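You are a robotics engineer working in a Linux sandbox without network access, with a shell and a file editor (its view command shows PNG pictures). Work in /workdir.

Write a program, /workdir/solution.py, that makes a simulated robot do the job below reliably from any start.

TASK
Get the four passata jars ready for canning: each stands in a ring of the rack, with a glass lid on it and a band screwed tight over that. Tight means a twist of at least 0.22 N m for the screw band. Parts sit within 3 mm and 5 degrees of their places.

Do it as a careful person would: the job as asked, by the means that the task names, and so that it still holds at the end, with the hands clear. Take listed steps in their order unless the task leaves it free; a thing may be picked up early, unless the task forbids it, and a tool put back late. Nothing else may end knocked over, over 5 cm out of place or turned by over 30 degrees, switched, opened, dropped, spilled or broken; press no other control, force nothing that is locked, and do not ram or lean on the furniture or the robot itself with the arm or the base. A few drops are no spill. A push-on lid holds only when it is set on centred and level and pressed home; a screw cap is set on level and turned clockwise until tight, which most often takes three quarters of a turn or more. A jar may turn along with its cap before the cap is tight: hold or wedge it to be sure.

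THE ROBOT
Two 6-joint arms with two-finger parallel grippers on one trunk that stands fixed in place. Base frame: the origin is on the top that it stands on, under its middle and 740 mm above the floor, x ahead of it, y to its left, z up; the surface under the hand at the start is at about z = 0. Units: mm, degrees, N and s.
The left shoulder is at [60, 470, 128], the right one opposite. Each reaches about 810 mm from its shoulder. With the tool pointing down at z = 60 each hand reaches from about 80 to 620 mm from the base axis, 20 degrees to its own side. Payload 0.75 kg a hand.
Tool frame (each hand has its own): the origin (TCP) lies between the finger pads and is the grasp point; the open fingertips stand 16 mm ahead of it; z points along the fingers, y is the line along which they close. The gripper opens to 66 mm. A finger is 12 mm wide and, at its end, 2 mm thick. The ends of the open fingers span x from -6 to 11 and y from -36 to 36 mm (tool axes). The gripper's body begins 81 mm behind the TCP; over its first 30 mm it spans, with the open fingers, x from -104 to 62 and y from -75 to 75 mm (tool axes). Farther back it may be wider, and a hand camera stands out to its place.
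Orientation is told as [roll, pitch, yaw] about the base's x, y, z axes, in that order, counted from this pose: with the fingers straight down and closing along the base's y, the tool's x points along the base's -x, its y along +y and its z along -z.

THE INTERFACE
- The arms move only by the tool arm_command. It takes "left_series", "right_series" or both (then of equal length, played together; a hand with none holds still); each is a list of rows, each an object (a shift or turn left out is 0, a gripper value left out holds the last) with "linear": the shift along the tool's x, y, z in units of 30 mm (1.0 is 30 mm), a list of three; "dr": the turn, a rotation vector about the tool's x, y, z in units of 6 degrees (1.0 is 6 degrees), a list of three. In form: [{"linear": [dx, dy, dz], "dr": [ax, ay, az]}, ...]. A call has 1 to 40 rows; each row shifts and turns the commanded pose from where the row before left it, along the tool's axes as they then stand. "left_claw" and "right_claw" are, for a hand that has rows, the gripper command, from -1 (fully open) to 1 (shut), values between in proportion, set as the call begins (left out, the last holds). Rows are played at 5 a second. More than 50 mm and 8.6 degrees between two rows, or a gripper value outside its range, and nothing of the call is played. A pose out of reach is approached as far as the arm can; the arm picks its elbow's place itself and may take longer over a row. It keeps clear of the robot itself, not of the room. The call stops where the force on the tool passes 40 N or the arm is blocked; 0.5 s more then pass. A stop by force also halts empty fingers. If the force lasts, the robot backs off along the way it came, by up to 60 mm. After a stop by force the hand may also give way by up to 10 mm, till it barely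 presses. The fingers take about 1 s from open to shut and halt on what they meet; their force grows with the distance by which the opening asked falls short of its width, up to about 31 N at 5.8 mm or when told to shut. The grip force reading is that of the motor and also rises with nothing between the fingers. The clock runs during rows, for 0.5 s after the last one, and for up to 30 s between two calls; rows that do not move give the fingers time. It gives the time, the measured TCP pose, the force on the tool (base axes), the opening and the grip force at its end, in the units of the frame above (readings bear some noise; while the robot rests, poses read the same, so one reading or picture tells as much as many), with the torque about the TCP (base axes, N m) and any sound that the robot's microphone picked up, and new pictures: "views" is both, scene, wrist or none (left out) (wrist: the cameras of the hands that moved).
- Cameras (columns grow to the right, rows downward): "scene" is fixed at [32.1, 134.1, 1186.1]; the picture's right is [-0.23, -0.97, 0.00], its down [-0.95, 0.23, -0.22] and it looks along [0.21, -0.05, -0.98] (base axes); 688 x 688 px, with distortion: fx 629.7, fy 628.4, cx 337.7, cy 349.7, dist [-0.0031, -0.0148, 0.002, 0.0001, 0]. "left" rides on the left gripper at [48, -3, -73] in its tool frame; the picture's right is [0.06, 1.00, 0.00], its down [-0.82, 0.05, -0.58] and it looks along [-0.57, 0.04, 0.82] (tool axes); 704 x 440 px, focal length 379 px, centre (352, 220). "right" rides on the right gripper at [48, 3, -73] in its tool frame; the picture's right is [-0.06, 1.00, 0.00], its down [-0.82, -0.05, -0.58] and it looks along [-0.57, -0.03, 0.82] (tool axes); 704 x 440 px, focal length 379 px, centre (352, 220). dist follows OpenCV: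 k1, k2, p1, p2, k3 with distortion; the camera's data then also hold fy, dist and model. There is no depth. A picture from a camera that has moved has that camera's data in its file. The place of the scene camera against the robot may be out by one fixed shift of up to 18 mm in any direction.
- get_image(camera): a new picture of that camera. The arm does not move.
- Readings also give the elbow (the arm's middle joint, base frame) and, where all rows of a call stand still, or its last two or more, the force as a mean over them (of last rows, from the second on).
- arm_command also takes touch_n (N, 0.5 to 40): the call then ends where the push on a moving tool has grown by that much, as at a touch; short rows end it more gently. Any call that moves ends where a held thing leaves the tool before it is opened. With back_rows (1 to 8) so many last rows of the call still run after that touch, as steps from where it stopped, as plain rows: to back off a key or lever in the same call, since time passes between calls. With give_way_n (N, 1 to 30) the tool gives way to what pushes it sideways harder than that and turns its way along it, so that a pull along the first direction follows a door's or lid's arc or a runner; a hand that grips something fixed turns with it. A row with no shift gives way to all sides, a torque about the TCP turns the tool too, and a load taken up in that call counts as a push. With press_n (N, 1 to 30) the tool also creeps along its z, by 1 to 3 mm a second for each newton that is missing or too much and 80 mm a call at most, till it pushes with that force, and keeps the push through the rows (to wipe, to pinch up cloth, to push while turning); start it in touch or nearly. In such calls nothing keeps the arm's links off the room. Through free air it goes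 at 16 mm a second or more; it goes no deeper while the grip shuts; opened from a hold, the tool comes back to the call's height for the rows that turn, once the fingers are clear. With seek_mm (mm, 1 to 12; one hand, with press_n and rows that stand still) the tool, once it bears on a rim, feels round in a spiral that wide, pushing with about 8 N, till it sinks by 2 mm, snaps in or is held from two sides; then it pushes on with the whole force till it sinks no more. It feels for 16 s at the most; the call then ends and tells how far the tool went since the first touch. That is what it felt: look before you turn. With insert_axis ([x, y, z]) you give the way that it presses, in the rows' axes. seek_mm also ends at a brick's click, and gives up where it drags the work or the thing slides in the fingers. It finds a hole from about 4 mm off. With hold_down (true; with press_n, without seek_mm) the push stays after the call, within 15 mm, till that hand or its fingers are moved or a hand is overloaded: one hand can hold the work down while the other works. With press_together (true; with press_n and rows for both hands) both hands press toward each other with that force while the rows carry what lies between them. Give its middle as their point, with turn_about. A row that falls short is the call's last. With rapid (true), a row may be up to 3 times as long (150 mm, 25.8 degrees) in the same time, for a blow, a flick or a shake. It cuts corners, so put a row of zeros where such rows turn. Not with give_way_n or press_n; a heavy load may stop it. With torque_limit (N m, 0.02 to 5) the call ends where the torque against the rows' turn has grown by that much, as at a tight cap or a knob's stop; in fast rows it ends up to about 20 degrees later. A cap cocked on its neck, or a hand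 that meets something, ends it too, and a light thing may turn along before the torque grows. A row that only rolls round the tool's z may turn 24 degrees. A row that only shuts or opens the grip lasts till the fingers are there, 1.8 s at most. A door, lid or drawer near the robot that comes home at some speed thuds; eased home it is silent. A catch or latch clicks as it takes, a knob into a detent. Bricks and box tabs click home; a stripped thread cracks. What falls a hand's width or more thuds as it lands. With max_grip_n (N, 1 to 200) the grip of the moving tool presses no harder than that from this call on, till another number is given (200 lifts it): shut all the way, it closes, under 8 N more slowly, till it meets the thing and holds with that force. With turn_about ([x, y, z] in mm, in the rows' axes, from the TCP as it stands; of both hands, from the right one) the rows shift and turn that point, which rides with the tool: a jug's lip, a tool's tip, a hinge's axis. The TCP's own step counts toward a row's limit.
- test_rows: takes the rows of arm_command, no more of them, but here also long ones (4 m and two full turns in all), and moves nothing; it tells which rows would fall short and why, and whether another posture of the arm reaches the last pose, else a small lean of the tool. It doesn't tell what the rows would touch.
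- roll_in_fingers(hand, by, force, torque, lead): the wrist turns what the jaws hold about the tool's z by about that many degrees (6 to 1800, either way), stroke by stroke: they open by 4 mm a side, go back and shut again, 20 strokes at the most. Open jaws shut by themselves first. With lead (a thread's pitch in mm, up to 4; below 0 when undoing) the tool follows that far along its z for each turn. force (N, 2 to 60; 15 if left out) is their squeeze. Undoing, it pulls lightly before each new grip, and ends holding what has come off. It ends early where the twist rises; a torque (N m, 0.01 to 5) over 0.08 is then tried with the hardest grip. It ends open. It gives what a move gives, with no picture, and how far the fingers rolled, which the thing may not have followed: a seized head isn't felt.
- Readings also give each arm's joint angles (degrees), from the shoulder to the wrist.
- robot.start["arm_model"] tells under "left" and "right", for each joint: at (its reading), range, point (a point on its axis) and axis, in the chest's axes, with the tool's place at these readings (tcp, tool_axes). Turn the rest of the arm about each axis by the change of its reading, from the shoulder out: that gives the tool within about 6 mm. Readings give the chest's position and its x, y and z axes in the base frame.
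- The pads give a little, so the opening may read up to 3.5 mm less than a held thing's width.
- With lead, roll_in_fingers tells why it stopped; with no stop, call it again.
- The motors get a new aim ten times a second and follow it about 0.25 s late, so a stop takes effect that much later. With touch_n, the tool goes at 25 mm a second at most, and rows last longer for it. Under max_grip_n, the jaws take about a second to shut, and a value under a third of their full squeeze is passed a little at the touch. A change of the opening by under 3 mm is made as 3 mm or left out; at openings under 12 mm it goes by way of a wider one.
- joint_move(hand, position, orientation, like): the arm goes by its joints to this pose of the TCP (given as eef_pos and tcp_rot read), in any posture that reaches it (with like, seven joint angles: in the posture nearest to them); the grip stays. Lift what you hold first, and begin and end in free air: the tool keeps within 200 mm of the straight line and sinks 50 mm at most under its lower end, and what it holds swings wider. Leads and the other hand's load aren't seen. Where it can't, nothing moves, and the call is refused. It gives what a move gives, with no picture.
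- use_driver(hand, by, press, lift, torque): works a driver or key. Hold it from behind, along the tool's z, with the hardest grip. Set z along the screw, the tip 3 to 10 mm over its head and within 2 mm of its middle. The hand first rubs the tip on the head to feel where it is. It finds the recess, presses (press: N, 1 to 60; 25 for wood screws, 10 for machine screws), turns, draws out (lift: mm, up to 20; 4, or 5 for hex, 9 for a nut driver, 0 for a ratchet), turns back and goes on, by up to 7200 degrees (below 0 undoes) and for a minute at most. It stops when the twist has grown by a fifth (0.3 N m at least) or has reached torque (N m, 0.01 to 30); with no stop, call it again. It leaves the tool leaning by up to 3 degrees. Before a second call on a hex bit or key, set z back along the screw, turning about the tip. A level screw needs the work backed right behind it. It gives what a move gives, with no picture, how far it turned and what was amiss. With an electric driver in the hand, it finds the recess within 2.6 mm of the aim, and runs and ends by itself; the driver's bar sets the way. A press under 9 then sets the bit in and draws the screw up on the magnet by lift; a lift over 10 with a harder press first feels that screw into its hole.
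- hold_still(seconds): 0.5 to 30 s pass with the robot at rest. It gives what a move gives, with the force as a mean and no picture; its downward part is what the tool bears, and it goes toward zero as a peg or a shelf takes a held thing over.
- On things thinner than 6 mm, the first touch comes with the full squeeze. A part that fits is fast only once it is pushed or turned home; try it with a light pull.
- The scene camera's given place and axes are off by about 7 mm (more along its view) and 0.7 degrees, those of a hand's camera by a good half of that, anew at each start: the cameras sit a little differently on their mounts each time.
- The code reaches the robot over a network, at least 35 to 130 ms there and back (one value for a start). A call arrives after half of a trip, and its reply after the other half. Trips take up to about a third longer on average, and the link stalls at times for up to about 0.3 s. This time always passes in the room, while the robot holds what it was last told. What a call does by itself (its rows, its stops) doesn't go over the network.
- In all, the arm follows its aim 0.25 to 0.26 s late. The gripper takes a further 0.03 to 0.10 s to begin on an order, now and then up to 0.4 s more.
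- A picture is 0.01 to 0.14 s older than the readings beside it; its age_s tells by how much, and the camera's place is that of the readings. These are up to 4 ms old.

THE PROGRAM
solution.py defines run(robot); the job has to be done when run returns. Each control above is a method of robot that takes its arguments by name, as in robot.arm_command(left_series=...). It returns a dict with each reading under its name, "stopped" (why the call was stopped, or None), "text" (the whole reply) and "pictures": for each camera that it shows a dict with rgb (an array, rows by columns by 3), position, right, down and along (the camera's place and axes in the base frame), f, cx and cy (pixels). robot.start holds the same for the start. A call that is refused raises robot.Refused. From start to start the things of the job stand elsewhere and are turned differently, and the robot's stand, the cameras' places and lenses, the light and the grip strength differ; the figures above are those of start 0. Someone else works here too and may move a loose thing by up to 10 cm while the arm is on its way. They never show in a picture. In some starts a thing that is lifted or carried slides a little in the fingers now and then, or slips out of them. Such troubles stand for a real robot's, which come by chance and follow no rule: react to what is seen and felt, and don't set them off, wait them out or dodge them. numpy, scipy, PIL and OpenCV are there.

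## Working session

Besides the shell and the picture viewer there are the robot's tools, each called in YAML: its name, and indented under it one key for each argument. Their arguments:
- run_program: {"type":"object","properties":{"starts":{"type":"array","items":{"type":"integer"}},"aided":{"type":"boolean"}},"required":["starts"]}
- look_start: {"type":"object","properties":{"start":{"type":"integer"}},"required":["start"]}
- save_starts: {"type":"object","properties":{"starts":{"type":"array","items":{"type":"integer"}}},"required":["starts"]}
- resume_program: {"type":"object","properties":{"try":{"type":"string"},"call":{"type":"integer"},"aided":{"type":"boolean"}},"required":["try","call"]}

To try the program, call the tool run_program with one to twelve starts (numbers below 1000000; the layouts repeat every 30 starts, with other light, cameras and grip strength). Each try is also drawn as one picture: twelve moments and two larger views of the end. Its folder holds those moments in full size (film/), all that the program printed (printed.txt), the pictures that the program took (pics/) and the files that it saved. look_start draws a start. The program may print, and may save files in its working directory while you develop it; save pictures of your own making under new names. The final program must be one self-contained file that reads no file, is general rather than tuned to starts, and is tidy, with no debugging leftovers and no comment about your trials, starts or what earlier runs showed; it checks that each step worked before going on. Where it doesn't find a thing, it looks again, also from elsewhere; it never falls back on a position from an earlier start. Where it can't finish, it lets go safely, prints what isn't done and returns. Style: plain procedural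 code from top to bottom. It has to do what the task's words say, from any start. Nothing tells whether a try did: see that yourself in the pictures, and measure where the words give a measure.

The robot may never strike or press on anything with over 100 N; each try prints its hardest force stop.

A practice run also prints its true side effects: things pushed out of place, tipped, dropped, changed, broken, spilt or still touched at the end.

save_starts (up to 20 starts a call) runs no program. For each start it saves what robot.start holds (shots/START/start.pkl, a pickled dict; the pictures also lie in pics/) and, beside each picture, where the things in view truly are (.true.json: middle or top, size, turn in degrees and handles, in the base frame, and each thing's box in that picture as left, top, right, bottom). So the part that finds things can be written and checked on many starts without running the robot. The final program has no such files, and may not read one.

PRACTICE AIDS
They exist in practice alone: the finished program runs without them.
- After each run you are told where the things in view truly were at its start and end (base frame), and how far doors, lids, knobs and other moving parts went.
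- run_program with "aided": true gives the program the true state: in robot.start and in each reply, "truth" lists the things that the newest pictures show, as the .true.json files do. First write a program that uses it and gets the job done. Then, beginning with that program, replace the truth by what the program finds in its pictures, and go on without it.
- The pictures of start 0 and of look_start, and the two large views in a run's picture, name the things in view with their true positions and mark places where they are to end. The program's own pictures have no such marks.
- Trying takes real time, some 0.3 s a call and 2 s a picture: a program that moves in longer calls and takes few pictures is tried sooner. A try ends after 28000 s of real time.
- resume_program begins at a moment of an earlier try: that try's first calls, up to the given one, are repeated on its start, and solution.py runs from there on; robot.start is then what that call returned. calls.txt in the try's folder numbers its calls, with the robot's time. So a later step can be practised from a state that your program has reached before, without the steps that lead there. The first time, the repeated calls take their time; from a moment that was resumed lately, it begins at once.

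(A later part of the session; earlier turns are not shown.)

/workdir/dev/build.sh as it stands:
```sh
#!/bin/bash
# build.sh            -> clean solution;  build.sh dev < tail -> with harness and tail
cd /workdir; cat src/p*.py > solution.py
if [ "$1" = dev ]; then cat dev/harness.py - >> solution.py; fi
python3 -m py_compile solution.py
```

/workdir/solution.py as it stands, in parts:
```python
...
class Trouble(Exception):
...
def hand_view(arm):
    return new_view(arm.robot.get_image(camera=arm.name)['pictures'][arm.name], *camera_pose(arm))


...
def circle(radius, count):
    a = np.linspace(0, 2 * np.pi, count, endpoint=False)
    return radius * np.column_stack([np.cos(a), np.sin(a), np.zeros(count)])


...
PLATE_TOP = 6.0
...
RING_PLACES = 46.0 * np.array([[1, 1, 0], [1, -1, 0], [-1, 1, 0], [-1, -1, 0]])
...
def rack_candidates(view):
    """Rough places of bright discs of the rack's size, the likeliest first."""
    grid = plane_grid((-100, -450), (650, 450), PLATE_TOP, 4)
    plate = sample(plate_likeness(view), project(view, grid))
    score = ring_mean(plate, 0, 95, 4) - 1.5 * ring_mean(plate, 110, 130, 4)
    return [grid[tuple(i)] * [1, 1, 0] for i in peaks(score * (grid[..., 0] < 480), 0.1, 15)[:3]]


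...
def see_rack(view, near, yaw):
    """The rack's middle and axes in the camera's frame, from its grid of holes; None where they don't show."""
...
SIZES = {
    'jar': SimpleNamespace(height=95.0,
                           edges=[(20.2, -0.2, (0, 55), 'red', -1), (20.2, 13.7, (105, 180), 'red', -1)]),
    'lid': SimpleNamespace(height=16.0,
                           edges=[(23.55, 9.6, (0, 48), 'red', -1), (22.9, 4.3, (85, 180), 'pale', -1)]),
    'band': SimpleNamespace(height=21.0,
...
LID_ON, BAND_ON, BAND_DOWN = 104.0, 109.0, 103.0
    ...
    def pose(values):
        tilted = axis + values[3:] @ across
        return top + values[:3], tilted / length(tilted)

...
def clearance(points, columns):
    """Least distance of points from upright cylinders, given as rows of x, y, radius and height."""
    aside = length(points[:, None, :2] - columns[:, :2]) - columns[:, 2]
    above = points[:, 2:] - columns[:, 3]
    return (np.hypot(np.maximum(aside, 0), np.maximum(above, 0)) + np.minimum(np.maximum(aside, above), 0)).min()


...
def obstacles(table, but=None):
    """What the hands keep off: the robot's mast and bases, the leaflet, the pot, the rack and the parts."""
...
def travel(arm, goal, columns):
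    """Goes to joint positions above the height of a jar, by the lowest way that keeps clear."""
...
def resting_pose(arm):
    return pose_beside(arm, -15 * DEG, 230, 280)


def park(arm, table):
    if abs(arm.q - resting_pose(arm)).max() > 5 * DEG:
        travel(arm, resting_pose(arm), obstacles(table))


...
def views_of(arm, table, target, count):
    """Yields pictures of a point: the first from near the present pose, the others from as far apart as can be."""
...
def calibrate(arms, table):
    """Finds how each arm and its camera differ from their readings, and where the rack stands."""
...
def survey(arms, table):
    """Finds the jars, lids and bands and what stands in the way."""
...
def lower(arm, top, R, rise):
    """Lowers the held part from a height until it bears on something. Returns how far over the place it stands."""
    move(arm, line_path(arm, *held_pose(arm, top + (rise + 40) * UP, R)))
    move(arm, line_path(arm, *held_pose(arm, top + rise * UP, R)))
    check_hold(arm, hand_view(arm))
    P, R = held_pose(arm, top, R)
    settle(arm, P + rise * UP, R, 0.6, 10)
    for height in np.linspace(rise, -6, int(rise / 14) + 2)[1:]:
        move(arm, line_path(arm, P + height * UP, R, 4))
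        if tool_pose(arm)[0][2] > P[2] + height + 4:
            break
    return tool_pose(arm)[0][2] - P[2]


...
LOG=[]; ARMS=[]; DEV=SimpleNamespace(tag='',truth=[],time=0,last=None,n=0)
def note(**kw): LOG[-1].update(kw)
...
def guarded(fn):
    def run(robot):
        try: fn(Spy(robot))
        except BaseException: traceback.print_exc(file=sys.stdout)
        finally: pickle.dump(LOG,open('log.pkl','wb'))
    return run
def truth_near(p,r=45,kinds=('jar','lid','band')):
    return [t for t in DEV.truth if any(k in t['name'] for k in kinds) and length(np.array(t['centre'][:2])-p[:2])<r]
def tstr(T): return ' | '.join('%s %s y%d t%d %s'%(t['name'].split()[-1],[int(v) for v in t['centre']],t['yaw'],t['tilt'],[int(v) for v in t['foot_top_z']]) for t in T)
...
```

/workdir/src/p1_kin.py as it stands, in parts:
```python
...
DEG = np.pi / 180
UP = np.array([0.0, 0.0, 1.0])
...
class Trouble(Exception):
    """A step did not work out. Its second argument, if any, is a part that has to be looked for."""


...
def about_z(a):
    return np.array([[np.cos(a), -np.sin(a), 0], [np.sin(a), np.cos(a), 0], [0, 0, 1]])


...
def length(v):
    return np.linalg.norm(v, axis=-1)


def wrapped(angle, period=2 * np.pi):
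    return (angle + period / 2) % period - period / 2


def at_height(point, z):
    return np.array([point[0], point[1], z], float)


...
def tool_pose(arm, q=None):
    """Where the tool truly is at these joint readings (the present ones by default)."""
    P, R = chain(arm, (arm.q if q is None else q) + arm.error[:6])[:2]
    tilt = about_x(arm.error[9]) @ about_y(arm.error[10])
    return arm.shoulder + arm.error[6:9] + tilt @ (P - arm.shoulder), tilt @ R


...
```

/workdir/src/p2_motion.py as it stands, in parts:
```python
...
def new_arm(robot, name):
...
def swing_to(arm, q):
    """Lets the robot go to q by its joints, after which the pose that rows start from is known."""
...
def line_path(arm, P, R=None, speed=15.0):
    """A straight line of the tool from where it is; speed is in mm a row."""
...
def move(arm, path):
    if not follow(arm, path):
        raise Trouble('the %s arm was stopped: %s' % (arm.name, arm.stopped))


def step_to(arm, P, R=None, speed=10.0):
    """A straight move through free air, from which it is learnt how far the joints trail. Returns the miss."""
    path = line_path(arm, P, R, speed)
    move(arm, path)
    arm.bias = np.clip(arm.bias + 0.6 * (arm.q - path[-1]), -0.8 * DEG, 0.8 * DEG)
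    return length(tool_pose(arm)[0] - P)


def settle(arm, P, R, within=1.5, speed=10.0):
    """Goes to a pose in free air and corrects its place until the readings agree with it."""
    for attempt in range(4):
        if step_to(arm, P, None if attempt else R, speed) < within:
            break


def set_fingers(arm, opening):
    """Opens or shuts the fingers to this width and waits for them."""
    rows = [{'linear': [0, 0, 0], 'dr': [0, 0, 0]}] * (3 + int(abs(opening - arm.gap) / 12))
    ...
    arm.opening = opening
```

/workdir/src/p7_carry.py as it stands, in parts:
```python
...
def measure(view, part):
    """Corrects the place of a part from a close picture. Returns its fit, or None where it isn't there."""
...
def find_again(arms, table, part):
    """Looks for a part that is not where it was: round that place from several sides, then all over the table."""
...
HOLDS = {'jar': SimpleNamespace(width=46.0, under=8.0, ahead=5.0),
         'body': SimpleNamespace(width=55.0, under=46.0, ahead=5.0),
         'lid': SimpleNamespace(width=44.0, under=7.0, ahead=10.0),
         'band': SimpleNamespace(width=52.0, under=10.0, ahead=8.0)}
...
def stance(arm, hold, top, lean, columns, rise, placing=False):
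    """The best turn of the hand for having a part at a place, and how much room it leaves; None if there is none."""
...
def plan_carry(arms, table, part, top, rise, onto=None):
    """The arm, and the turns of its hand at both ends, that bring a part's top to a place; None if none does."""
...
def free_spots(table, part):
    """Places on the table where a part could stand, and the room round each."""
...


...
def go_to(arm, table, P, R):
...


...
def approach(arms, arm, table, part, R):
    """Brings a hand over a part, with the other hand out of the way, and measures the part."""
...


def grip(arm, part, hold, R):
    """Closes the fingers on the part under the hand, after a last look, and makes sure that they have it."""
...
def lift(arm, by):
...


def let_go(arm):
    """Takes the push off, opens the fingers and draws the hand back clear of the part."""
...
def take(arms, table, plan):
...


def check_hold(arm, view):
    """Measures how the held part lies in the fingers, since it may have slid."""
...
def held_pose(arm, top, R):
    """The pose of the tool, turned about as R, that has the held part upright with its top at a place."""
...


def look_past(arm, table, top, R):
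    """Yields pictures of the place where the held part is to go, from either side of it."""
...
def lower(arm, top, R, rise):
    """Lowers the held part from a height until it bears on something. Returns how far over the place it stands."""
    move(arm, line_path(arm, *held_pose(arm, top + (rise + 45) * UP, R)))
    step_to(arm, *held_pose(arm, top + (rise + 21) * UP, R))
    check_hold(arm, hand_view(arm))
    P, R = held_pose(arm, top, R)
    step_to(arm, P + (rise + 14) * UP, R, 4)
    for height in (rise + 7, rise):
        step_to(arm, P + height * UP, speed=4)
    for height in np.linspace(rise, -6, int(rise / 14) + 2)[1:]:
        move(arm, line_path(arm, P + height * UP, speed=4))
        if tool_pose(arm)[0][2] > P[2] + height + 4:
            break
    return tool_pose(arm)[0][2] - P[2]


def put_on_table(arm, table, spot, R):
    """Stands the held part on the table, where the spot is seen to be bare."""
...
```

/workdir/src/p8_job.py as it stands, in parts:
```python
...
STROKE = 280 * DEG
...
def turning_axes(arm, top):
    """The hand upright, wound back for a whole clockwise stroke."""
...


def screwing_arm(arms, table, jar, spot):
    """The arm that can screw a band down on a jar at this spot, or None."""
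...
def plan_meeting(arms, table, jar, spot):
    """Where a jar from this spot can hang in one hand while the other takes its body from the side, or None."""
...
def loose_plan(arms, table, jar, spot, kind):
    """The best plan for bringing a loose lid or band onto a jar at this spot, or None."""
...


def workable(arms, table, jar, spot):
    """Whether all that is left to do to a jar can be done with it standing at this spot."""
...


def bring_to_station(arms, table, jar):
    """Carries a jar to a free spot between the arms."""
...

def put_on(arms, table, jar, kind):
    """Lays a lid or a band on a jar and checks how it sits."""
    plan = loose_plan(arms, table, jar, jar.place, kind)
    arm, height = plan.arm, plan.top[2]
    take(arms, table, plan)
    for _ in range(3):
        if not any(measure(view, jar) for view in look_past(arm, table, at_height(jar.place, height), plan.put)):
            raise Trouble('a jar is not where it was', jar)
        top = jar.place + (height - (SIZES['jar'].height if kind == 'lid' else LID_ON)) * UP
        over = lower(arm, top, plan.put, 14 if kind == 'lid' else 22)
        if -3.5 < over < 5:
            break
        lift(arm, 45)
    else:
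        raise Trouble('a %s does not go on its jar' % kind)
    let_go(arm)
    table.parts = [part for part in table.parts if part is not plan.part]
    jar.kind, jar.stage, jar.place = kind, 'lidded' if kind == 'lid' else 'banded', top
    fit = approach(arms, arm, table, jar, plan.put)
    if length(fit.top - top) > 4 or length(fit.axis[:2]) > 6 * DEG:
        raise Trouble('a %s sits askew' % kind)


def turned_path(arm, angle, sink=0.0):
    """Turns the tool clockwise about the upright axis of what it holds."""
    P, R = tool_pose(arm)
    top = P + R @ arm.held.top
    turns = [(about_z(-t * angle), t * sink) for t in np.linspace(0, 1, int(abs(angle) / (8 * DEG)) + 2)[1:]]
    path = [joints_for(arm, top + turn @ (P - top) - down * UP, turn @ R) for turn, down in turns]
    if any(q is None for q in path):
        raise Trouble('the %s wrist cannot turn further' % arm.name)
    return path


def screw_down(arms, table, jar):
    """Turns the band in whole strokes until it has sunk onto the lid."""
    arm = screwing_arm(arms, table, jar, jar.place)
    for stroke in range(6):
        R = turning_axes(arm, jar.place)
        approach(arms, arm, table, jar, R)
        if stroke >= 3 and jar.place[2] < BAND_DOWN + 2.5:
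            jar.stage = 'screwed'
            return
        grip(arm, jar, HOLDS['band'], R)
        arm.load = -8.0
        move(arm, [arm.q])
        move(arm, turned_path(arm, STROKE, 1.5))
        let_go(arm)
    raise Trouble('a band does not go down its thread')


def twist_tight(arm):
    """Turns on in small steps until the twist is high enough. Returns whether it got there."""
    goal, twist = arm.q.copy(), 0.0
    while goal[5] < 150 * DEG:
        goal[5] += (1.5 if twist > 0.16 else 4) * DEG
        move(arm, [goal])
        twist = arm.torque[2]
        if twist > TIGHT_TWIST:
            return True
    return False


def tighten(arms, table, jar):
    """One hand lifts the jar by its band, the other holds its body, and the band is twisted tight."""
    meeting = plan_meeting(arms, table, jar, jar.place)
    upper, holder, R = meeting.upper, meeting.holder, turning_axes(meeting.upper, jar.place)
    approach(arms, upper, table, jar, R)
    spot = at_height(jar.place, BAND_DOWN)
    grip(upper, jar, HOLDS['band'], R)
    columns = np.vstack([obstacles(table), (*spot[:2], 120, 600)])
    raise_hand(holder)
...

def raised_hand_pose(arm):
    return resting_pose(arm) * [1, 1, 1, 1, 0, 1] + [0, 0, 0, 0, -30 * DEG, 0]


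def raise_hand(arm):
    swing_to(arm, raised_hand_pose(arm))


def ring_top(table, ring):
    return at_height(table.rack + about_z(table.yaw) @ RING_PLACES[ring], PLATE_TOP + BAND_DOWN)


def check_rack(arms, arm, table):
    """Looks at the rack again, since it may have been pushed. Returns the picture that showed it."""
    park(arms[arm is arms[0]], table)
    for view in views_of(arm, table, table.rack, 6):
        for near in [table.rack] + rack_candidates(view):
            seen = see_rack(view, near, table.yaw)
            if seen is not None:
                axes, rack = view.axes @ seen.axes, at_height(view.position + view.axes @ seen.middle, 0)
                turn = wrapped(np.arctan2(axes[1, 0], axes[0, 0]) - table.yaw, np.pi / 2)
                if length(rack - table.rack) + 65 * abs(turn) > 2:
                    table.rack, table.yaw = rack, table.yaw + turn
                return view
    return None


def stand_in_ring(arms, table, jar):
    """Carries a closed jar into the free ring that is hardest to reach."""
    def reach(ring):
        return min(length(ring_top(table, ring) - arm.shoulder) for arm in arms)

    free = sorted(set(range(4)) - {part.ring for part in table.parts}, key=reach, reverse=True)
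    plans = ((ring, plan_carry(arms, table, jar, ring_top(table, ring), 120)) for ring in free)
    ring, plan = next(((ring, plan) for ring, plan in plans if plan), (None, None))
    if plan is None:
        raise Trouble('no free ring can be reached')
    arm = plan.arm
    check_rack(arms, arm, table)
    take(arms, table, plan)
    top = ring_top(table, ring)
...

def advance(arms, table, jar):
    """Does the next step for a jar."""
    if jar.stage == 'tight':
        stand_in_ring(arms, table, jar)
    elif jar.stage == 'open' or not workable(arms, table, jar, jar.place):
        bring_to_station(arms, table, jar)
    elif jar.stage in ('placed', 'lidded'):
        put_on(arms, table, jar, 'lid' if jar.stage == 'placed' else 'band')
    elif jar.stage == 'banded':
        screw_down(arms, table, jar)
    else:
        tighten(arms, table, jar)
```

```bash
cd /workdir; python3 - <<'EOF'
def sub(f,a,b,cnt=1):
    s=open(f).read(); assert s.count(a)>=1,(f,a); open(f,'w').write(s.replace(a,b,cnt))
sub('src/p7_carry.py','(rise + 45)','(rise + 40)')
sub('src/p2_motion.py','-0.8 * DEG, 0.8 * DEG','-1.1 * DEG, 1.1 * DEG')

s=open('src/p8_job.py').read()
a=s.index('def put_on('); b=s.index('def turned_path')
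s=s[:a]+'''def put_on(arms, table, jar, kind):
    """Lays a lid or a band on a jar and checks how it sits."""
    plan = loose_plan(arms, table, jar, jar.place, kind)
    if plan is None:
        raise Trouble('no %s can be brought to a jar' % kind)
    arm, part = plan.arm, plan.part
    take(arms, table, plan)
    for _ in range(3):
        if not any(measure(view, jar) for view in look_past(arm, table, at_height(jar.place, plan.top[2]), plan.put)):
            raise Trouble('a jar is not where it was', jar)
        top = jar.place + (LID_ON - SIZES['jar'].height if kind == 'lid' else BAND_ON - LID_ON) * UP
        if -3.5 < lower(arm, top, plan.put, 14 if kind == 'lid' else 22) < 6:
            break
        lift(arm, 45)
    else:
        raise Trouble('a %s does not go on its jar' % kind, jar)
    let_go(arm)
    part.place = top
    fit = approach(arms, arm, table, part, plan.put)
    if length(fit.top[:2] - top[:2]) > 5 or abs(fit.top[2] - top[2]) > 3 or length(fit.axis[:2]) > 4 * DEG:
        raise Trouble('a %s sits askew' % kind)
    table.parts = [p for p in table.parts if p is not part]
    jar.kind, jar.stage, jar.place = kind, 'lidded' if kind == 'lid' else 'banded', part.place


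'''+s[b:]
a=s.index('def screw_down'); b=s.index('def twist_tight')
s=s[:a]+'''def screw_down(arms, table, jar):
    """Turns the band in whole strokes until it has sunk onto the lid, or the jar only turns along."""
    arm = screwing_arm(arms, table, jar, jar.place)
    for stroke in range(5):
        R = turning_axes(arm, jar.place)
        approach(arms, arm, table, jar, R)
        if stroke >= 3 and jar.place[2] < BAND_DOWN + 2.5:
            break
        grip(arm, jar, HOLDS['band'], R)
        arm.load = -8.0
        move(arm, [arm.q])
        move(arm, turned_path(arm, STROKE, 1.5))
        let_go(arm)
    jar.stage = 'screwed'


'''+s[b:]
a=s.index('def tighten'); b=s.index('def advance')
s=s[:a]+'''def raised_hand_pose(arm):
    """The resting pose with the wrist bent upwards, from which the hand is brought in level."""
    return resting_pose(arm) * [1, 1, 1, 1, 0, 1] + [0, 0, 0, 0, -30 * DEG, 0]


def round_other_hand(arm, table):
    """The obstacles, with a column round the other arm's hand."""
    return np.vstack([obstacles(table), (*tool_pose(arm)[0][:2], 120, 600)])


def withdraw_holder(holder, upper, table):
    """Opens the level hand, draws it back from the jar and returns it to its resting pose."""
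    set_fingers(holder, 66)
    P, R = tool_pose(holder)
    back = 150 - (tool_pose(upper)[0] - P) @ R[:, 2]
    if back > 10:
        move(holder, line_path(holder, P - back * R[:, 2], R, 20))
    travel(holder, raised_hand_pose(holder), round_other_hand(upper, table))
    swing_to(holder, resting_pose(holder))


def tighten(arms, table, jar):
    """One hand lifts the jar by its band, the other holds its body, and the band is twisted tight."""
    meeting = plan_meeting(arms, table, jar, jar.place)
    upper, holder, R = meeting.upper, meeting.holder, turning_axes(meeting.upper, jar.place)
    approach(arms, upper, table, jar, R)
    grip(upper, jar, HOLDS['band'], R)
    spot = jar.place
    swing_to(holder, raised_hand_pose(holder))
    travel(holder, meeting.waiting, round_other_hand(upper, table))
    lift(upper, meeting.top[2] - spot[2])
    settle(upper, *held_pose(upper, meeting.top, R))
    check_hold(upper, hand_view(upper))
    P, hanging = tool_pose(upper)
    body = P + hanging @ (upper.held.top - 61 * upper.held.axis)
    step_to(holder, body - 50 * meeting.axes[:, 2], meeting.axes, 20)
    settle(holder, body - 4 * meeting.axes[:, 2], meeting.axes)
    set_fingers(holder, 0)
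    if abs(holder.gap - HOLDS['body'].width) > 3.5:
        raise Trouble('the holding hand missed a jar')
    if not twist_tight(upper):
        raise Trouble('a band did not get tight')
    jar.stage = 'tight'
    move(upper, [upper.q])
    withdraw_holder(holder, upper, table)
    lower(upper, at_height(spot, BAND_DOWN), tool_pose(upper)[1], 24)
    let_go(upper)


# ---------------------------------------------------------------- filling the rack

def ring_top(table, ring):
    return at_height(table.rack + about_z(table.yaw) @ RING_PLACES[ring], PLATE_TOP + BAND_DOWN)


def racked_jars(table):
    return [part for part in table.parts if part.stage == 'racked']


def stands_in_ring(view, table, jar):
    """Whether the picture shows a jar upright in its ring, with the band at its right height."""
    jar.place = ring_top(table, jar.ring)
    fit = measure(view, jar)
    return fit is not None and length(fit.top - ring_top(table, jar.ring)) < 4.5 and length(fit.axis[:2]) < 4 * DEG


def follow_rack(view, table):
    """Keeps the rack's place up to date, since it may be pushed. Returns whether the picture shows where it is."""
    for near in [table.rack] + rack_candidates(view):
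        seen = see_rack(view, near, table.yaw)
        if seen is not None:
            axes, rack = view.axes @ seen.axes, at_height(view.position + view.axes @ seen.middle, 0)
            turn = wrapped(np.arctan2(axes[1, 0], axes[0, 0]) - table.yaw, np.pi / 2)
            if length(rack - table.rack) + 65 * abs(turn) > 2:
                table.rack, table.yaw = rack, table.yaw + turn
            return True
    return any(stands_in_ring(view, table, jar) for jar in racked_jars(table))


def check_rack(arms, table):
    """Looks at the rack and the jars in it again. A jar that is not in its ring has to be put back."""
    arm, other = sorted(arms, key=lambda arm: length(arm.shoulder - table.rack))
    park(other, table)
    unseen = racked_jars(table)
    for view in views_of(arm, table, table.rack + 15 * len(unseen) * UP, 6):
        if follow_rack(view, table):
            unseen = [jar for jar in unseen if not stands_in_ring(view, table, jar)]
            if not unseen:
                return
    for jar in unseen:
        jar.stage, jar.ring = 'tight', None
    raise Trouble('the rack or a jar in it is not where it was', *unseen)


def stand_in_ring(arms, table, jar):
    """Carries a closed jar into the free ring that is hardest to reach."""
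    def reach(ring):
        return min(length(ring_top(table, ring) - arm.shoulder) for arm in arms)

    check_rack(arms, table)
    free = sorted(set(range(4)) - {part.ring for part in table.parts}, key=reach, reverse=True)
    plans = ((ring, plan_carry(arms, table, jar, ring_top(table, ring), 120)) for ring in free)
    ring, plan = next(((ring, plan) for ring, plan in plans if plan), (None, None))
    if plan is None:
        raise Trouble('no free ring can be reached')
    arm = plan.arm
    take(arms, table, plan)
    if not any(follow_rack(view, table) for view in look_past(arm, table, ring_top(table, ring) + 55 * UP, plan.put)):
        print('The rack does not show past the jar in the hand.')
    top = ring_top(table, ring)
    go_to(arm, table, *held_pose(arm, top + 120 * UP, plan.put))
    for aside in [np.zeros(3), *circle(3, 5)]:
        if abs(lower(arm, top + aside, plan.put, 42)) < 4:
            break
    else:
        raise Trouble('a jar does not go into its ring')
    let_go(arm)
    approach(arms, arm, table, jar, plan.put)
    if length(jar.place - top) > 4.5:
        raise Trouble('a jar does not stand in its ring')
    jar.stage, jar.ring = 'racked', ring
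'''
open('src/p8_job.py','w').write(s)

open('src/p9_run.py','w').write('''

# ---------------------------------------------------------------- after a step that went wrong

def put_back(arm, table):
    """Stands what a hand carries where it came from, or else on a free spot nearby."""
    held = arm.held
    spots, room = free_spots(table, held.part)
    cost = length(spots - at_height(held.part.place, 0)) - 3 * np.minimum(room, 50)
    home = [held.part.place] if held.part.place[2] < held.height + 3 else []
    for spot in home + list(spots[np.argsort(cost)]):
        taken = table.taken and clearance(at_height(spot, 0)[None], np.array(table.taken)) <= 0
        put = not taken and stance(arm, held.hold, at_height(spot, held.height), -np.arcsin(held.axis[0]),
                                   obstacles(table), 65, True)
        if put and put.room > 4:
            put_on_table(arm, table, spot, put.axes)
            return
    raise Trouble('there is no spot to put a %s down' % held.part.kind)


def empty_hand(arm, table, lost):
    """Lets go of what a hand holds, safely. A part that has slipped out of it is added to the lost ones."""
    held = arm.held
    set_fingers(arm, 66 if held is None else 0)
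    if held is not None and arm.gap < held.width - 8:
        held.part.place, held.part.lifted = at_height(tool_pose(arm)[0], held.height), False
        lost.append(held.part)
        arm.held, arm.load = None, 0.0
        set_fingers(arm, 66)
    elif held is not None and held.part.lifted:
        put_back(arm, table)
    elif held is not None:
        let_go(arm)


def recover(arms, table, lost):
    """Brings both hands back to rest, empty, and looks for the lost parts. Returns whether that worked."""
    for _ in range(4):
        try:
            for arm, other in (arms, arms[::-1]):
                if arm.q[4] < 0:
                    withdraw_holder(arm, other, table)
            for arm in sorted(arms, key=lambda arm: arm.held is not None):
                empty_hand(arm, table, lost)
                park(arm, table)
            while lost:
                find_again(arms, table, lost[-1])
                lost.pop()
            return True
        except (Trouble, arms[0].robot.Refused) as trouble:
            print('While clearing the hands:', trouble.args[0])
    return False


# ---------------------------------------------------------------- the whole job

NEEDS = {'open': 'has no lid', 'placed': 'has no lid', 'lidded': 'has no band', 'banded': 'has a loose band',
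         'screwed': 'has a band that is not tight', 'tight': 'is closed but not in the rack'}


def next_jar(table):
    """The jar to go on with: one that is begun, else the nearest to the middle; troublesome ones last."""
    jars = [part for part in table.parts if part.stage in NEEDS and part.setbacks < 6]
    return min(jars, key=lambda jar: (jar.setbacks // 3, jar.stage == 'open', length(jar.place[:2] - (150, 0))),
               default=None)


def advance(arms, table, jar):
    """Does the next step for a jar."""
    if jar.stage == 'tight':
        stand_in_ring(arms, table, jar)
    elif jar.stage == 'open' or not workable(arms, table, jar, jar.place):
        bring_to_station(arms, table, jar)
    elif jar.stage in ('placed', 'lidded'):
        put_on(arms, table, jar, 'lid' if jar.stage == 'placed' else 'band')
    elif jar.stage == 'banded':
        screw_down(arms, table, jar)
    else:
        tighten(arms, table, jar)


def run(robot):
    arms = [new_arm(robot, name) for name in ('left', 'right')]
    table = SimpleNamespace(surveyed=False, parts=[], backdrop=[], taken=[], rack=None, yaw=0.0)
    checked, troubles = False, 0
    while not checked and troubles < 25 and recover(arms, table, lost if troubles else []):
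        try:
            if not table.surveyed:
                calibrate(arms, table)
                survey(arms, table)
            while (jar := next_jar(table)) is not None:
                jar.setbacks += 1
                advance(arms, table, jar)
                jar.setbacks -= 1
            check_rack(arms, table)
            checked = recover(arms, table, [])
        except (Trouble, robot.Refused) as trouble:
            print('Setback:', trouble.args[0])
            lost, troubles = list(trouble.args[1:]), troubles + 1
    jars = [part for part in table.parts if part.stage != 'loose']
    print('%d of 4 jars stand closed in the rack.' % len(racked_jars(table)))
    for jar in jars:
        if jar.stage in NEEDS:
            print('Not done: a jar', NEEDS[jar.stage])
    if len(jars) < 4:
        print('Not done: %d of the jars could not be found' % (4 - len(jars)))
''')
sub('src/p1_kin.py','Its second argument, if any, is a part that has to be looked for.','Its further arguments are parts that have to be looked for.')
sub('src/p8_job.py','def round_other_hand(arm, table):\n    """The obstacles, with a column round the other arm\'s hand."""','def round_hand(arm, table):\n    """The obstacles, with a column round this arm\'s hand."""')
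sub('src/p8_job.py','round_other_hand','round_hand',9)
EOF
cat > /tmp/tail.py <<'EOF'
def wrapf(name,after=None,before=None):
    f=globals()[name]
    def g(*a,**k):
        if before: before(*a,**k)
        r=f(*a,**k)
        if after: after(r,*a,**k)
        return r
    globals()[name]=g
def fm(x): return np.round(x,1).tolist()
def _m(r,v,p):
    note(kind=p.kind,place=p.place.copy())
    if r is None or sys._getframe(3).f_code.co_name!='grip': print('   measure',p.kind,p.stage,fm(p.place),r and (fm(r.axis[:2]/DEG),float(round(r.share,2))))
wrapf('measure',_m)
wrapf('lower',lambda r,a,*_:print('   lower over %.1f'%r,'held',fm(a.held.top),'%.1f'%(a.held.axis[0]/DEG),'off',fm((tool_pose(a)[0]-held_pose(a,_[0],_[1])[0])[:2]),'F',DEV.last[a.name+'_contact_force']))
wrapf('take',lambda r,arms,t,p:print('   take',p.arm.name,p.part.kind,'merit %.0f'%p.merit,'lean %.0f'%(-p.arm.held.axis[0]/DEG),'gap',p.arm.gap))
wrapf('follow_rack',lambda r,v,t:print('   rack',r,fm(t.rack[:2]),'%.1f'%(t.yaw/DEG),sys._getframe(2).f_code.co_name))
wrapf('find_again',lambda r,arms,t,p:print('   found again',p.kind,fm(p.place),any(q is p for q in t.parts),'t',DEV.time,tstr(truth_near(p.place))),lambda *a:setattr(DEV,'tag','find'))
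wrapf('calibrate',None,lambda *a:setattr(DEV,'tag','cal'))
wrapf('survey',lambda r,a,table:print('t',DEV.time,*['%s%.1f'%(p.kind[0],p.score) for p in table.parts],len(table.backdrop)),lambda *a:setattr(DEV,'tag','survey'))
wrapf('advance',lambda r,a,t,jar:print('t',DEV.time,'call',DEV.n,jar.stage,fm(jar.place),tstr(truth_near(jar.place))),lambda a,t,jar:setattr(DEV,'tag',jar.stage))
_tt=twist_tight
def twist_tight(arm):
    n=len(LOG); r=_tt(arm); print('   twist',r,[(round(d[arm.name+'_joint angles'][6]),d[arm.name+'_ft_torque'][2]) for d in LOG[n:]][-9:],len(LOG)-n); return r
run=guarded(run)
EOF
cp /tmp/tail.py dev/tail.py; dev/build.sh dev < dev/tail.py; python3 --version; python3 -m pyflakes solution.py 2>&1 | head
```

```text
Python 3.13.15
python3.13: No module named pyflakes
```

```bash
cd /workdir; python3 - <<'EOF'
def sub(f,a,b,cnt=1):
    s=open(f).read(); assert s.count(a)>=1,(f,a); open(f,'w').write(s.replace(a,b,cnt))
sub('src/p9_run.py','checked, troubles = False, 0','checked, troubles, lost = False, 0, []')
sub('src/p9_run.py','lost if troubles else []','lost')
EOF
dev/build.sh dev < dev/tail.py
```

```text
(no output)
```

run_program:
  starts: [9]
  aided: true

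```text
start 9: the program ran to its end; ended at 2246 s after 1021 calls; force stops 0; side effects: none; picture: runs/019_start9/film.png
truly, at the start (base frame, mm): canning rack middle [208.0, -76.0, 31.0], turned 80.0 degrees; passata jar middle [141.0, 136.0, 48.0], turned 118.0 degrees; glass lid middle [403.0, -98.0, 8.0], turned 36.0 degrees; passata jar middle [267.0, 242.0, 48.0], turned 146.0 degrees; glass lid middle [347.0, -499.0, 8.0], turned -170.0 degrees; passata jar middle [298.0, 114.0, 48.0], turned -111.0 degrees; glass lid middle [175.0, -254.0, 8.0], turned -87.0 degrees; passata jar middle [431.0, 132.0, 48.0], turned -118.0 degrees; glass lid middle [523.0, -452.0, 8.0], turned 76.0 degrees; screw band middle [420.0, -298.0, 11.0], turned -159.0 degrees; screw band middle [172.0, -569.0, 11.0], turned -167.0 degrees; screw band middle [269.0, -350.0, 11.0], turned -6.0 degrees; screw band middle [90.0, -337.0, 11.0], turned -43.0 degrees; canner pot middle [595.0, 385.0, 80.0], turned -90.0 degrees
truly, at the end (base frame, mm): canning rack middle [208.0, -76.0, 31.0], turned 80.0 degrees; passata jar middle [155.0, -112.0, 54.0], turned -125.0 degrees; glass lid middle [262.0, -39.0, 102.0], turned 160.0 degrees; passata jar middle [172.0, -23.0, 54.0], turned -140.0 degrees; glass lid middle [155.0, -112.0, 102.0], turned 37.0 degrees; passata jar middle [262.0, -38.0, 54.0], turned -51.0 degrees; glass lid middle [172.0, -23.0, 102.0], turned 1.0 degrees; passata jar middle [246.0, -128.0, 54.0], turned -66.0 degrees; glass lid middle [246.0, -128.0, 102.0], turned -145.0 degrees; screw band middle [262.0, -38.0, 98.0], turned 115.0 degrees; screw band middle [155.0, -112.0, 98.0], turned 99.0 degrees; screw band middle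 [172.0, -23.0, 98.0], turned -89.0 degrees; screw band middle [246.0, -128.0, 98.0], turned -45.0 degrees; canner pot middle [595.0, 385.0, 80.0], turned -90.0 degrees
nd banded [130.7, 83.6, 107.4] ([0.1, 0.1], 1.0)
   measure band banded [128.7, 83.2, 104.8] ([0.1, 0.1], 1.0)
   measure band banded [128.1, 83.5, 104.0] ([0.0, 0.2], 1.0)
t 2052.0 call 935 screwed [128.1, 83.5, 104.0] jar [130, 83, 48] y-160 t0 [0, 95] | lid [130, 83, 96] y2 t0 [88, 104] | band [130, 83, 93] y71 t0 [82, 103]
   measure band screwed [128.0, 83.5, 104.4] ([0.1, 0.1], 1.0)
   twist True [(135, 0.24), (134, 0.21), (133, 0.42), (131, 0.43)] 4
   lower over 0.2 held [0.7, -0.1, -0.6] 0.7 off [0.1, -1.4] F [0.0, 0.8, 6.0]
t 2136.7 call 974 tight [128.2, 82.2, 103.2] jar [130, 82, 48] y-161 t0 [0, 95] | lid [130, 82, 96] y1 t0 [88, 104] | band [130, 82, 92] y63 t0 [82, 103]
   rack True [207.3, -74.4] -9.8 check_rack
   measure band racked [170.8, -27.5, 112.4] ([1.4, -0.6], 0.66)
   measure band racked [259.6, -39.6, 110.2] ([-0.8, -1.2], 0.74)
   measure band racked [244.7, -131.3, 112.6] ([-0.8, -0.3], 0.74)
   rack True [207.3, -74.4] -9.8 check_rack
   measure band racked [167.2, -24.9, 111.4] ([0.2, -0.2], 0.79)
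   measure band racked [239.3, -129.0, 112.4] ([-0.5, -0.1], 0.77)
   rack True [207.3, -74.4] -9.8 check_rack
   measure band racked [171.9, -22.0, 112.5] ([-0.1, -0.5], 1.0)
   measure band racked [245.1, -124.4, 112.3] ([0.0, -0.2], 0.64)
   rack True [207.3, -74.4] -9.8 check_rack
   measure band racked [242.9, -129.4, 111.3] ([0.2, -0.1], 0.97)
   measure band tight [128.8, 82.7, 104.0] ([0.3, 0.1], 1.0)
   take right band merit 21 lean -0 gap 52.9
   measure band racked [169.8, -21.3, 109.0] None
   measure band racked [260.4, -36.9, 109.0] None
   measure band racked [244.8, -127.6, 109.0] None
   rack False [207.3, -74.4] -9.8 <genexpr>
   rack True [207.3, -74.4] -9.8 <genexpr>
   lower over 0.6 held [-1.0, -0.1, -0.6] 0.3 off [0.4, 1.1] F [0.4, -3.3, 6.8]
   measure band tight [154.7, -111.0, 110.3] ([0.3, 0.1], 1.0)
t 2230.2 call 1015 racked [154.7, -111.0, 110.3] jar [155, -112, 54] y-125 t0 [6, 101] | lid [155, -112, 102] y37 t0 [94, 110] | band [155, -112, 98] y99 t0 [88, 109]
   rack True [207.3, -74.4] -9.8 check_rack
   measure band racked [171.3, -24.4, 112.1] ([0.6, -0.1], 1.0)
   measure band racked [155.2, -112.0, 112.6] ([0.2, -0.1], 1.0)
   measure band racked [259.5, -39.4, 112.1] ([0.1, -0.2], 1.0)
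   measure band racked [244.6, -127.6, 111.6] ([-0.2, 0.0], 0.87)
   rack True [206.4, -76.9] -9.7 check_rack
   measure band racked [169.0, -26.9, 108.7] ([-1.7, 0.8], 0.7)
4 of 4 jars stand closed in the rack.
```

```bash
cd /workdir; cut -c1-200 runs/019_start9/printed.txt | grep -v "measure band racked" | head -150
```

```text
t 260.9 j3.9 j3.4 j3.3 j2.2 l7.7 l6.7 l6.6 l5.7 b7.6 b6.0 b3.7 b3.0 105
   measure jar open [139.4, 137.4, 95.5] ([-0.0, -0.2], 1.0)
   take left jar merit 22 lean 0 gap 46.9
   lower over 0.3 held [0.9, 0.0, -3.1] 0.1 off [0.0, -1.0] F [-0.5, 3.5, 6.9]
t 302.6 call 130 placed [130.0, 84.0, 95.4] jar [132, 83, 48] y115 t0 [0, 95]
   measure lid loose [402.1, -95.5, 16.1] ([0.1, -0.0], 1.0)
   take right lid merit 18 lean 8 gap 44.5
   measure jar placed [130.5, 83.7, 94.8] ([-0.2, -0.0], 1.0)
Setback: the right arm cannot reach [131.  90. 132.]
   lower over 0.3 held [-0.2, -0.2, 3.3] -7.8 off [1.3, 1.1] F [-1.1, -1.9, 4.0]
   measure lid loose [403.7, -94.5, 16.1] ([0.1, -0.1], 1.0)
   take right lid merit 18 lean 8 gap 44.5
   measure jar placed [130.3, 84.0, 94.3] ([-0.1, 0.0], 1.0)
Setback: the right arm cannot reach [131.  92. 131.]
   lower over 0.4 held [0.5, -0.2, 3.7] -8.1 off [2.0, 2.2] F [-1.0, -1.5, 4.3]
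   measure lid loose [405.6, -92.3, 16.0] ([0.0, -0.0], 1.0)
   take right lid merit 19 lean 8 gap 44.5
   measure jar placed [130.4, 83.9, 94.3] ([-0.1, -0.0], 1.0)
Setback: the right arm cannot reach [131.  91. 132.]
   lower over 0.4 held [1.2, -0.1, 3.4] -8.4 off [-0.6, -0.3] F [-1.0, -0.6, 3.2]
   measure jar open [295.9, 115.7, 95.3] ([-0.0, -0.0], 1.0)
   take left jar merit 22 lean 1 gap 46.7
   lower over -0.3 held [1.7, 0.0, -3.4] -0.2 off [1.5, -0.9] F [-0.8, 2.1, 5.5]
t 533.6 call 241 placed [311.5, 69.2, 94.9] jar [313, 67, 48] y-112 t0 [0, 95]
   measure lid loose [404.5, -93.5, 16.1] ([0.0, -0.1], 1.0)
   take right lid merit 15 lean 16 gap 44.5
   measure jar placed [312.1, 68.9, 94.9] ([0.0, -0.0], 1.0)
   lower over 6.2 held [-1.4, -0.2, 3.9] -15.7 off [-0.8, 2.9] F [-1.0, -0.3, 6.2]
   measure jar placed [311.7, 68.9, 94.9] ([-0.0, 0.1], 1.0)
   lower over 6.3 held [-1.4, -0.2, 4.0] -15.6 off [1.4, 2.1] F [-0.3, -0.5, 6.0]
   measure jar placed [312.0, 69.3, 94.8] ([-0.1, 0.1], 1.0)
   lower over 5.6 held [-1.9, -0.2, 5.0] -16.0 off [1.2, 1.8] F [1.4, 1.8, 5.4]
   measure lid loose [312.1, 69.4, 103.8] ([-0.0, 0.1], 1.0)
t 620.6 call 289 lidded [312.1, 69.4, 103.8] lid [313, 67, 96] y98 t0 [88, 104] | jar [313, 68, 48] y-113 t0 [0, 95]
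   measure band loose [419.4, -296.5, 20.9] ([-0.1, -0.1], 1.0)
   take right band merit 15 lean 16 gap 52.3
   measure lid lidded [311.5, 69.4, 103.6] ([0.1, -0.2], 1.0)
   lower over 0.1 held [-1.8, -0.2, 1.5] -14.6 off [0.2, -0.1] F [-0.1, -1.6, 2.0]
   measure band loose [311.1, 67.9, 109.7] ([-0.2, -0.2], 1.0)
t 662.0 call 311 banded [311.1, 67.9, 109.7] lid [313, 67, 96] y98 t0 [88, 104] | jar [313, 67, 48] y-112 t0 [0, 95] | band [313, 67, 99] y-119 t0 [88, 109]
   measure band banded [311.5, 67.5, 110.5] ([0.0, 0.4], 1.0)
   measure band banded [308.8, 69.3, 107.6] ([0.1, 0.3], 1.0)
   measure band banded [309.2, 69.8, 104.8] ([0.1, 0.2], 1.0)
   measure band banded [307.4, 72.3, 104.3] ([0.1, 0.1], 1.0)
t 781.8 call 355 screwed [307.4, 72.3, 104.3] lid [309, 71, 96] y171 t0 [88, 104] | jar [309, 72, 48] y-39 t0 [0, 95] | band [309, 72, 93] y131 t0 [82, 103]
   measure band screwed [307.3, 72.2, 104.4] ([0.1, 0.2], 1.0)
   twist True [(135, 0.2), (134, 0.09), (130, 0.15), (126, 0.31), (125, 0.26), (124, 0.52)] 6
   lower over 0.3 held [0.5, -0.0, -1.2] 0.2 off [-1.0, -0.1] F [-1.1, 0.8, 3.4]
t 863.8 call 395 tight [306.3, 72.2, 103.3] lid [308, 72, 96] y171 t0 [88, 104] | jar [308, 72, 48] y-39 t0 [0, 95] | band [308, 72, 92] y126 t0 [82, 103]
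   rack True [207.3, -74.4] -9.8 check_rack
   measure band tight [305.1, 74.5, 103.6] ([0.1, -0.1], 1.0)
   take left band merit 15 lean 16 gap 52.3
   rack True [207.3, -74.4] -9.8 <genexpr>
   lower over 0.1 held [-2.1, 0.0, -0.6] -15.5 off [-0.8, 0.5] F [-0.5, 0.1, -1.6]
   measure band tight [260.0, -35.9, 109.4] ([-0.0, 0.0], 1.0)
t 923.5 call 427 racked [260.0, -35.9, 109.4] lid [262, -39, 102] y160 t0 [94, 110] | jar [262, -38, 54] y-51 t0 [6, 101] | band [262, -38, 98] y115 t0 [88, 109]
   measure jar open [264.6, 244.1, 95.5] ([0.0, 0.0], 1.0)
   take left jar merit 22 lean -0 gap 46.8
   lower over 0.2 held [-0.2, 0.0, -2.9] 0.2 off [0.2, 0.4] F [-0.8, 1.6, 5.4]
t 964.4 call 449 placed [310.2, 70.4, 95.4] jar [311, 70, 48] y136 t0 [0, 95]
   measure lid loose [174.6, -252.6, 15.9] ([-0.0, -0.1], 1.0)
   take right lid merit 15 lean 16 gap 44.1
   measure jar placed [309.8, 71.3, 95.4] ([0.1, 0.2], 1.0)
   lower over 3.2 held [-0.2, -0.2, 6.2] -15.7 off [0.7, 2.1] F [0.4, 2.1, 6.8]
   measure lid loose [309.8, 72.8, 103.7] ([-0.0, 0.1], 0.97)
t 1011.8 call 473 lidded [309.8, 72.8, 103.7] jar [311, 71, 48] y136 t0 [0, 95] | lid [311, 70, 96] y-83 t0 [88, 104]
   measure band loose [268.5, -349.2, 20.9] ([-0.1, -0.0], 1.0)
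   take right band merit 15 lean 16 gap 52.6
   measure lid lidded [309.4, 73.2, 103.5] ([0.1, -0.2], 1.0)
   lower over 0.1 held [-1.6, -0.1, 0.7] -15.0 off [0.1, -0.1] F [-0.2, -2.3, -0.9]
   measure band loose [308.3, 71.6, 109.5] ([-0.1, -0.2], 1.0)
t 1054.5 call 495 banded [308.3, 71.6, 109.5] jar [311, 71, 48] y137 t0 [0, 95] | lid [311, 71, 96] y-82 t0 [88, 104] | band [310, 71, 99] y29 t0 [88, 109]
   measure band banded [308.7, 71.1, 110.3] ([-0.1, 0.3], 1.0)
   measure band banded [308.0, 71.1, 107.9] ([-0.2, 0.2], 1.0)
   measure band banded [306.3, 71.0, 105.2] ([-0.1, 0.3], 1.0)
   measure band banded [303.9, 74.3, 104.2] ([-0.0, 0.1], 1.0)
t 1177.8 call 541 screwed [303.9, 74.3, 104.2] jar [306, 74, 48] y-136 t0 [0, 95] | lid [306, 74, 96] y5 t0 [88, 104] | band [306, 74, 93] y-80 t0 [82, 103]
   measure band screwed [303.9, 73.9, 104.3] ([-0.1, 0.3], 1.0)
   twist True [(136, 0.29), (134, 0.33), (132, 0.15), (128, 0.17), (127, 0.15), (124, 0.32), (122, 0.48)] 7
   lower over 0.1 held [1.7, 0.0, -0.3] -0.1 off [-0.8, -1.9] F [-1.2, 1.2, -0.1]
t 1269.7 call 585 tight [303.0, 72.5, 103.2] jar [305, 71, 48] y-136 t0 [0, 95] | lid [305, 71, 96] y5 t0 [88, 104] | band [305, 71, 92] y-85 t0 [82, 103]
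   rack True [207.3, -74.4] -9.8 check_rack
   rack True [207.3, -74.4] -9.8 check_rack
   measure band tight [302.9, 73.9, 104.6] ([-0.0, -0.5], 0.99)
   take left band merit 22 lean -0 gap 52.1
   rack False [207.3, -74.4] -9.8 <genexpr>
The rack does not show past the jar in the hand.
   lower over 10.0 held [1.3, 0.1, -1.4] 0.3 off [-0.4, -0.2] F [0.1, -2.2, -3.2]
   lower over 0.7 held [1.3, 0.1, -1.5] 0.4 off [-1.6, -0.6] F [0.7, -0.6, 0.8]
   measure band tight [170.3, -21.0, 110.1] ([0.1, -0.5], 1.0)
t 1351.7 call 626 racked [170.3, -21.0, 110.1] jar [172, -23, 54] y-140 t0 [6, 101] | lid [172, -23, 102] y1 t0 [94, 110] | band [172, -23, 98] y-89 t0 [88, 109]
   measure jar open [429.3, 134.1, 95.5] ([0.0, 0.0], 1.0)
   take left jar merit 22 lean 1 gap 46.8
   lower over -0.2 held [2.0, 0.1, -2.3] -0.3 off [0.3, 0.3] F [-0.8, 0.4, 5.0]
t 1390.7 call 648 placed [310.3, 70.3, 95.1] jar [311, 70, 48] y-134 t0 [0, 95]
   measure lid loose [524.1, -450.5, 16.3] ([-0.1, 0.0], 1.0)
   take right lid merit 15 lean 16 gap 44.3
   measure jar placed [310.0, 70.6, 95.1] ([0.1, 0.2], 1.0)
   lower over 8.2 held [-1.2, -0.2, 6.1] -15.7 off [0.0, 0.3] F [-0.3, -0.7, -0.4]
   measure jar placed [309.6, 71.3, 94.9] ([0.0, 0.2], 1.0)
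   lower over 3.8 held [-1.9, -0.2, 6.3] -15.9 off [0.6, 1.7] F [0.1, -1.2, 4.3]
   measure lid loose [310.3, 72.3, 103.6] ([0.1, 0.0], 0.97)
t 1456.9 call 682 lidded [310.3, 72.3, 103.6] jar [311, 70, 48] y-134 t0 [0, 95] | lid [312, 70, 96] y142 t0 [88, 104]
   measure band loose [89.5, -336.2, 20.6] ([0.1, -0.1], 1.0)
   take right band merit 9 lean -23 gap 51.7
   measure lid lidded [309.9, 72.4, 103.8] ([0.1, -0.0], 0.68)
   lower over 5.8 held [5.7, -0.4, 1.4] 25.0 off [1.5, 1.7] F [-1.6, -1.9, 7.0]
   measure band loose [310.5, 72.5, 111.3] ([-0.1, -0.0], 1.0)
t 1499.7 call 704 banded [310.5, 72.5, 111.3] jar [312, 71, 48] y-135 t0 [0, 95] | lid [312, 71, 96] y147 t0 [88, 104] | band [312, 71, 99] y76 t0 [88, 109]
   measure band banded [310.1, 70.9, 110.4] ([-0.0, 0.2], 1.0)
   measure band banded [310.2, 70.8, 107.3] ([-0.2, 0.2], 1.0)
   measure band banded [310.9, 72.7, 104.3] ([-0.0, 0.2], 1.0)
   measure band banded [310.4, 73.5, 104.2] ([-0.0, 0.2], 1.0)
t 1616.6 call 744 screwed [310.4, 73.5, 104.2] jar [312, 73, 48] y-72 t0 [0, 95] | lid [312, 73, 96] y-151 t0 [88, 104] | band [312, 73, 92] y-45 t0 [82, 103]
   measure band screwed [310.5, 73.4, 103.9] ([-0.0, 0.1], 1.0)
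  STOP t 1643.4 call 755 ['play', 'follow', 'follow', 'move', 'lift', 'tighten'] stopped in row 15 (left hand): the held thing left the tool; the commanded pose is now the measured one
Setback: the left arm was stopped: stopped in row 15 (left hand): the held thing left the tool; the commanded pose is now the measured one
   found again band [309.0, 75.3, 103.6] True t 1686.7 jar [311, 73, 48] y-60 t0 [0, 95] | lid [311, 73, 96] y-139 t0 [88, 104] | band [311, 73, 92] y-33 t0 [82, 103]
   measure band screwed [309.6, 73.2, 104.1] ([-0.1, 0.2], 1.0)
   twist True [(136, 0.31), (134, 0.25), (133, 0.45)] 3
   lower over 0.0 held [0.3, 0.2, -1.6] 0.7 off [0.7, -0.0] F [-1.5, 0.9, 4.3]
t 1772.3 call 810 tight [310.4, 73.3, 103.0] jar [312, 73, 48] y-62 t0 [0, 95] | lid [312, 73, 96] y-141 t0 [88, 104] | band [312, 73, 92] y-41 t0 [82, 103]
   rack True [207.3, -74.4] -9.8 check_rack
   measure band tight [310.8, 73.6, 103.6] ([-0.2, -0.4], 1.0)
   take right band merit 15 lean 16 gap 53.3
   rack False [207.3, -74.4] -9.8 <genexpr>
   rack False [207.3, -74.4] -9.8 <genexpr>
The rack does not show past the jar in the hand.
   lower over 0.0 held [-1.3, -0.1, 0.3] -15.3 off [1.0, 1.3] F [-1.7, -2.2, 4.1]
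   measure band tight [245.0, -127.6, 109.8] ([-0.0, -0.1], 1.0)
t 1832.8 call 842 racked [245.0, -127.6, 109.8] jar [246, -128, 54] y-66 t0 [6, 101] | lid [246, -128, 102] y-145 t0 [94, 110] | band [246, -128, 98] y-45 t0 [88, 109]
   measure lid loose [347.1, -497.6, 16.2] ([0.2, -0.0], 1.0)
   take right lid merit 19 lean 8 gap 44.3
   measure jar placed [130.4, 84.1, 94.2] ([-0.1, -0.1], 1.0)
   lower over 5.7 held [0.1, -0.2, 3.8] -8.3 off [0.1, 0.5] F [-0.4, -0.8, 6.5]
   measure lid loose [130.5, 84.3, 104.0] ([-0.0, 0.1], 1.0)
t 1878.4 call 866 lidded [130.5, 84.3, 104.0] jar [132, 83, 48] y115 t0 [0, 95] | lid [132, 83, 96] y-83 t0 [88, 104]
   measure band loose [172.1, -567.4, 21.4] ([0.3, -0.2], 0.97)
   take right band merit 16 lean -8 gap 52.5
   measure lid lidded [130.6, 83.6, 103.7] ([-0.2, 0.3], 0.75)
   lower over 0.2 held [2.5, -0.2, -0.2] 8.2 off [0.3, -0.2] F [-0.3, 1.2, 2.2]
   measure band loose [130.6, 83.1, 110.7] ([-0.1, 0.1], 0.99)
t 1929.7 call 890 banded [130.6, 83.1, 110.7] jar [133, 82, 48] y115 t0 [0, 95] | lid [133, 81, 96] y-83 t0 [88, 104] | band [133, 81, 99] y-177 t0 [88, 109]
   measure band banded [130.6, 81.4, 110.3] ([0.2, 0.1], 1.0)
   measure band banded [130.7, 83.6, 107.4] ([0.1, 0.1], 1.0)
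   measure band banded [128.7, 83.2, 104.8] ([0.1, 0.1], 1.0)
   measure band banded [128.1, 83.5, 104.0] ([0.0, 0.2], 1.0)
t 2052.0 call 935 screwed [128.1, 83.5, 104.0] jar [130, 83, 48] y-160 t0 [0, 95] | lid [130, 83, 96] y2 t0 [88, 104] | band [130, 83, 93] y71 t0 [82, 103]
   measure band screwed [128.0, 83.5, 104.4] ([0.1, 0.1], 1.0)
   twist True [(135, 0.24), (134, 0.21), (133, 0.42), (131, 0.43)] 4
```

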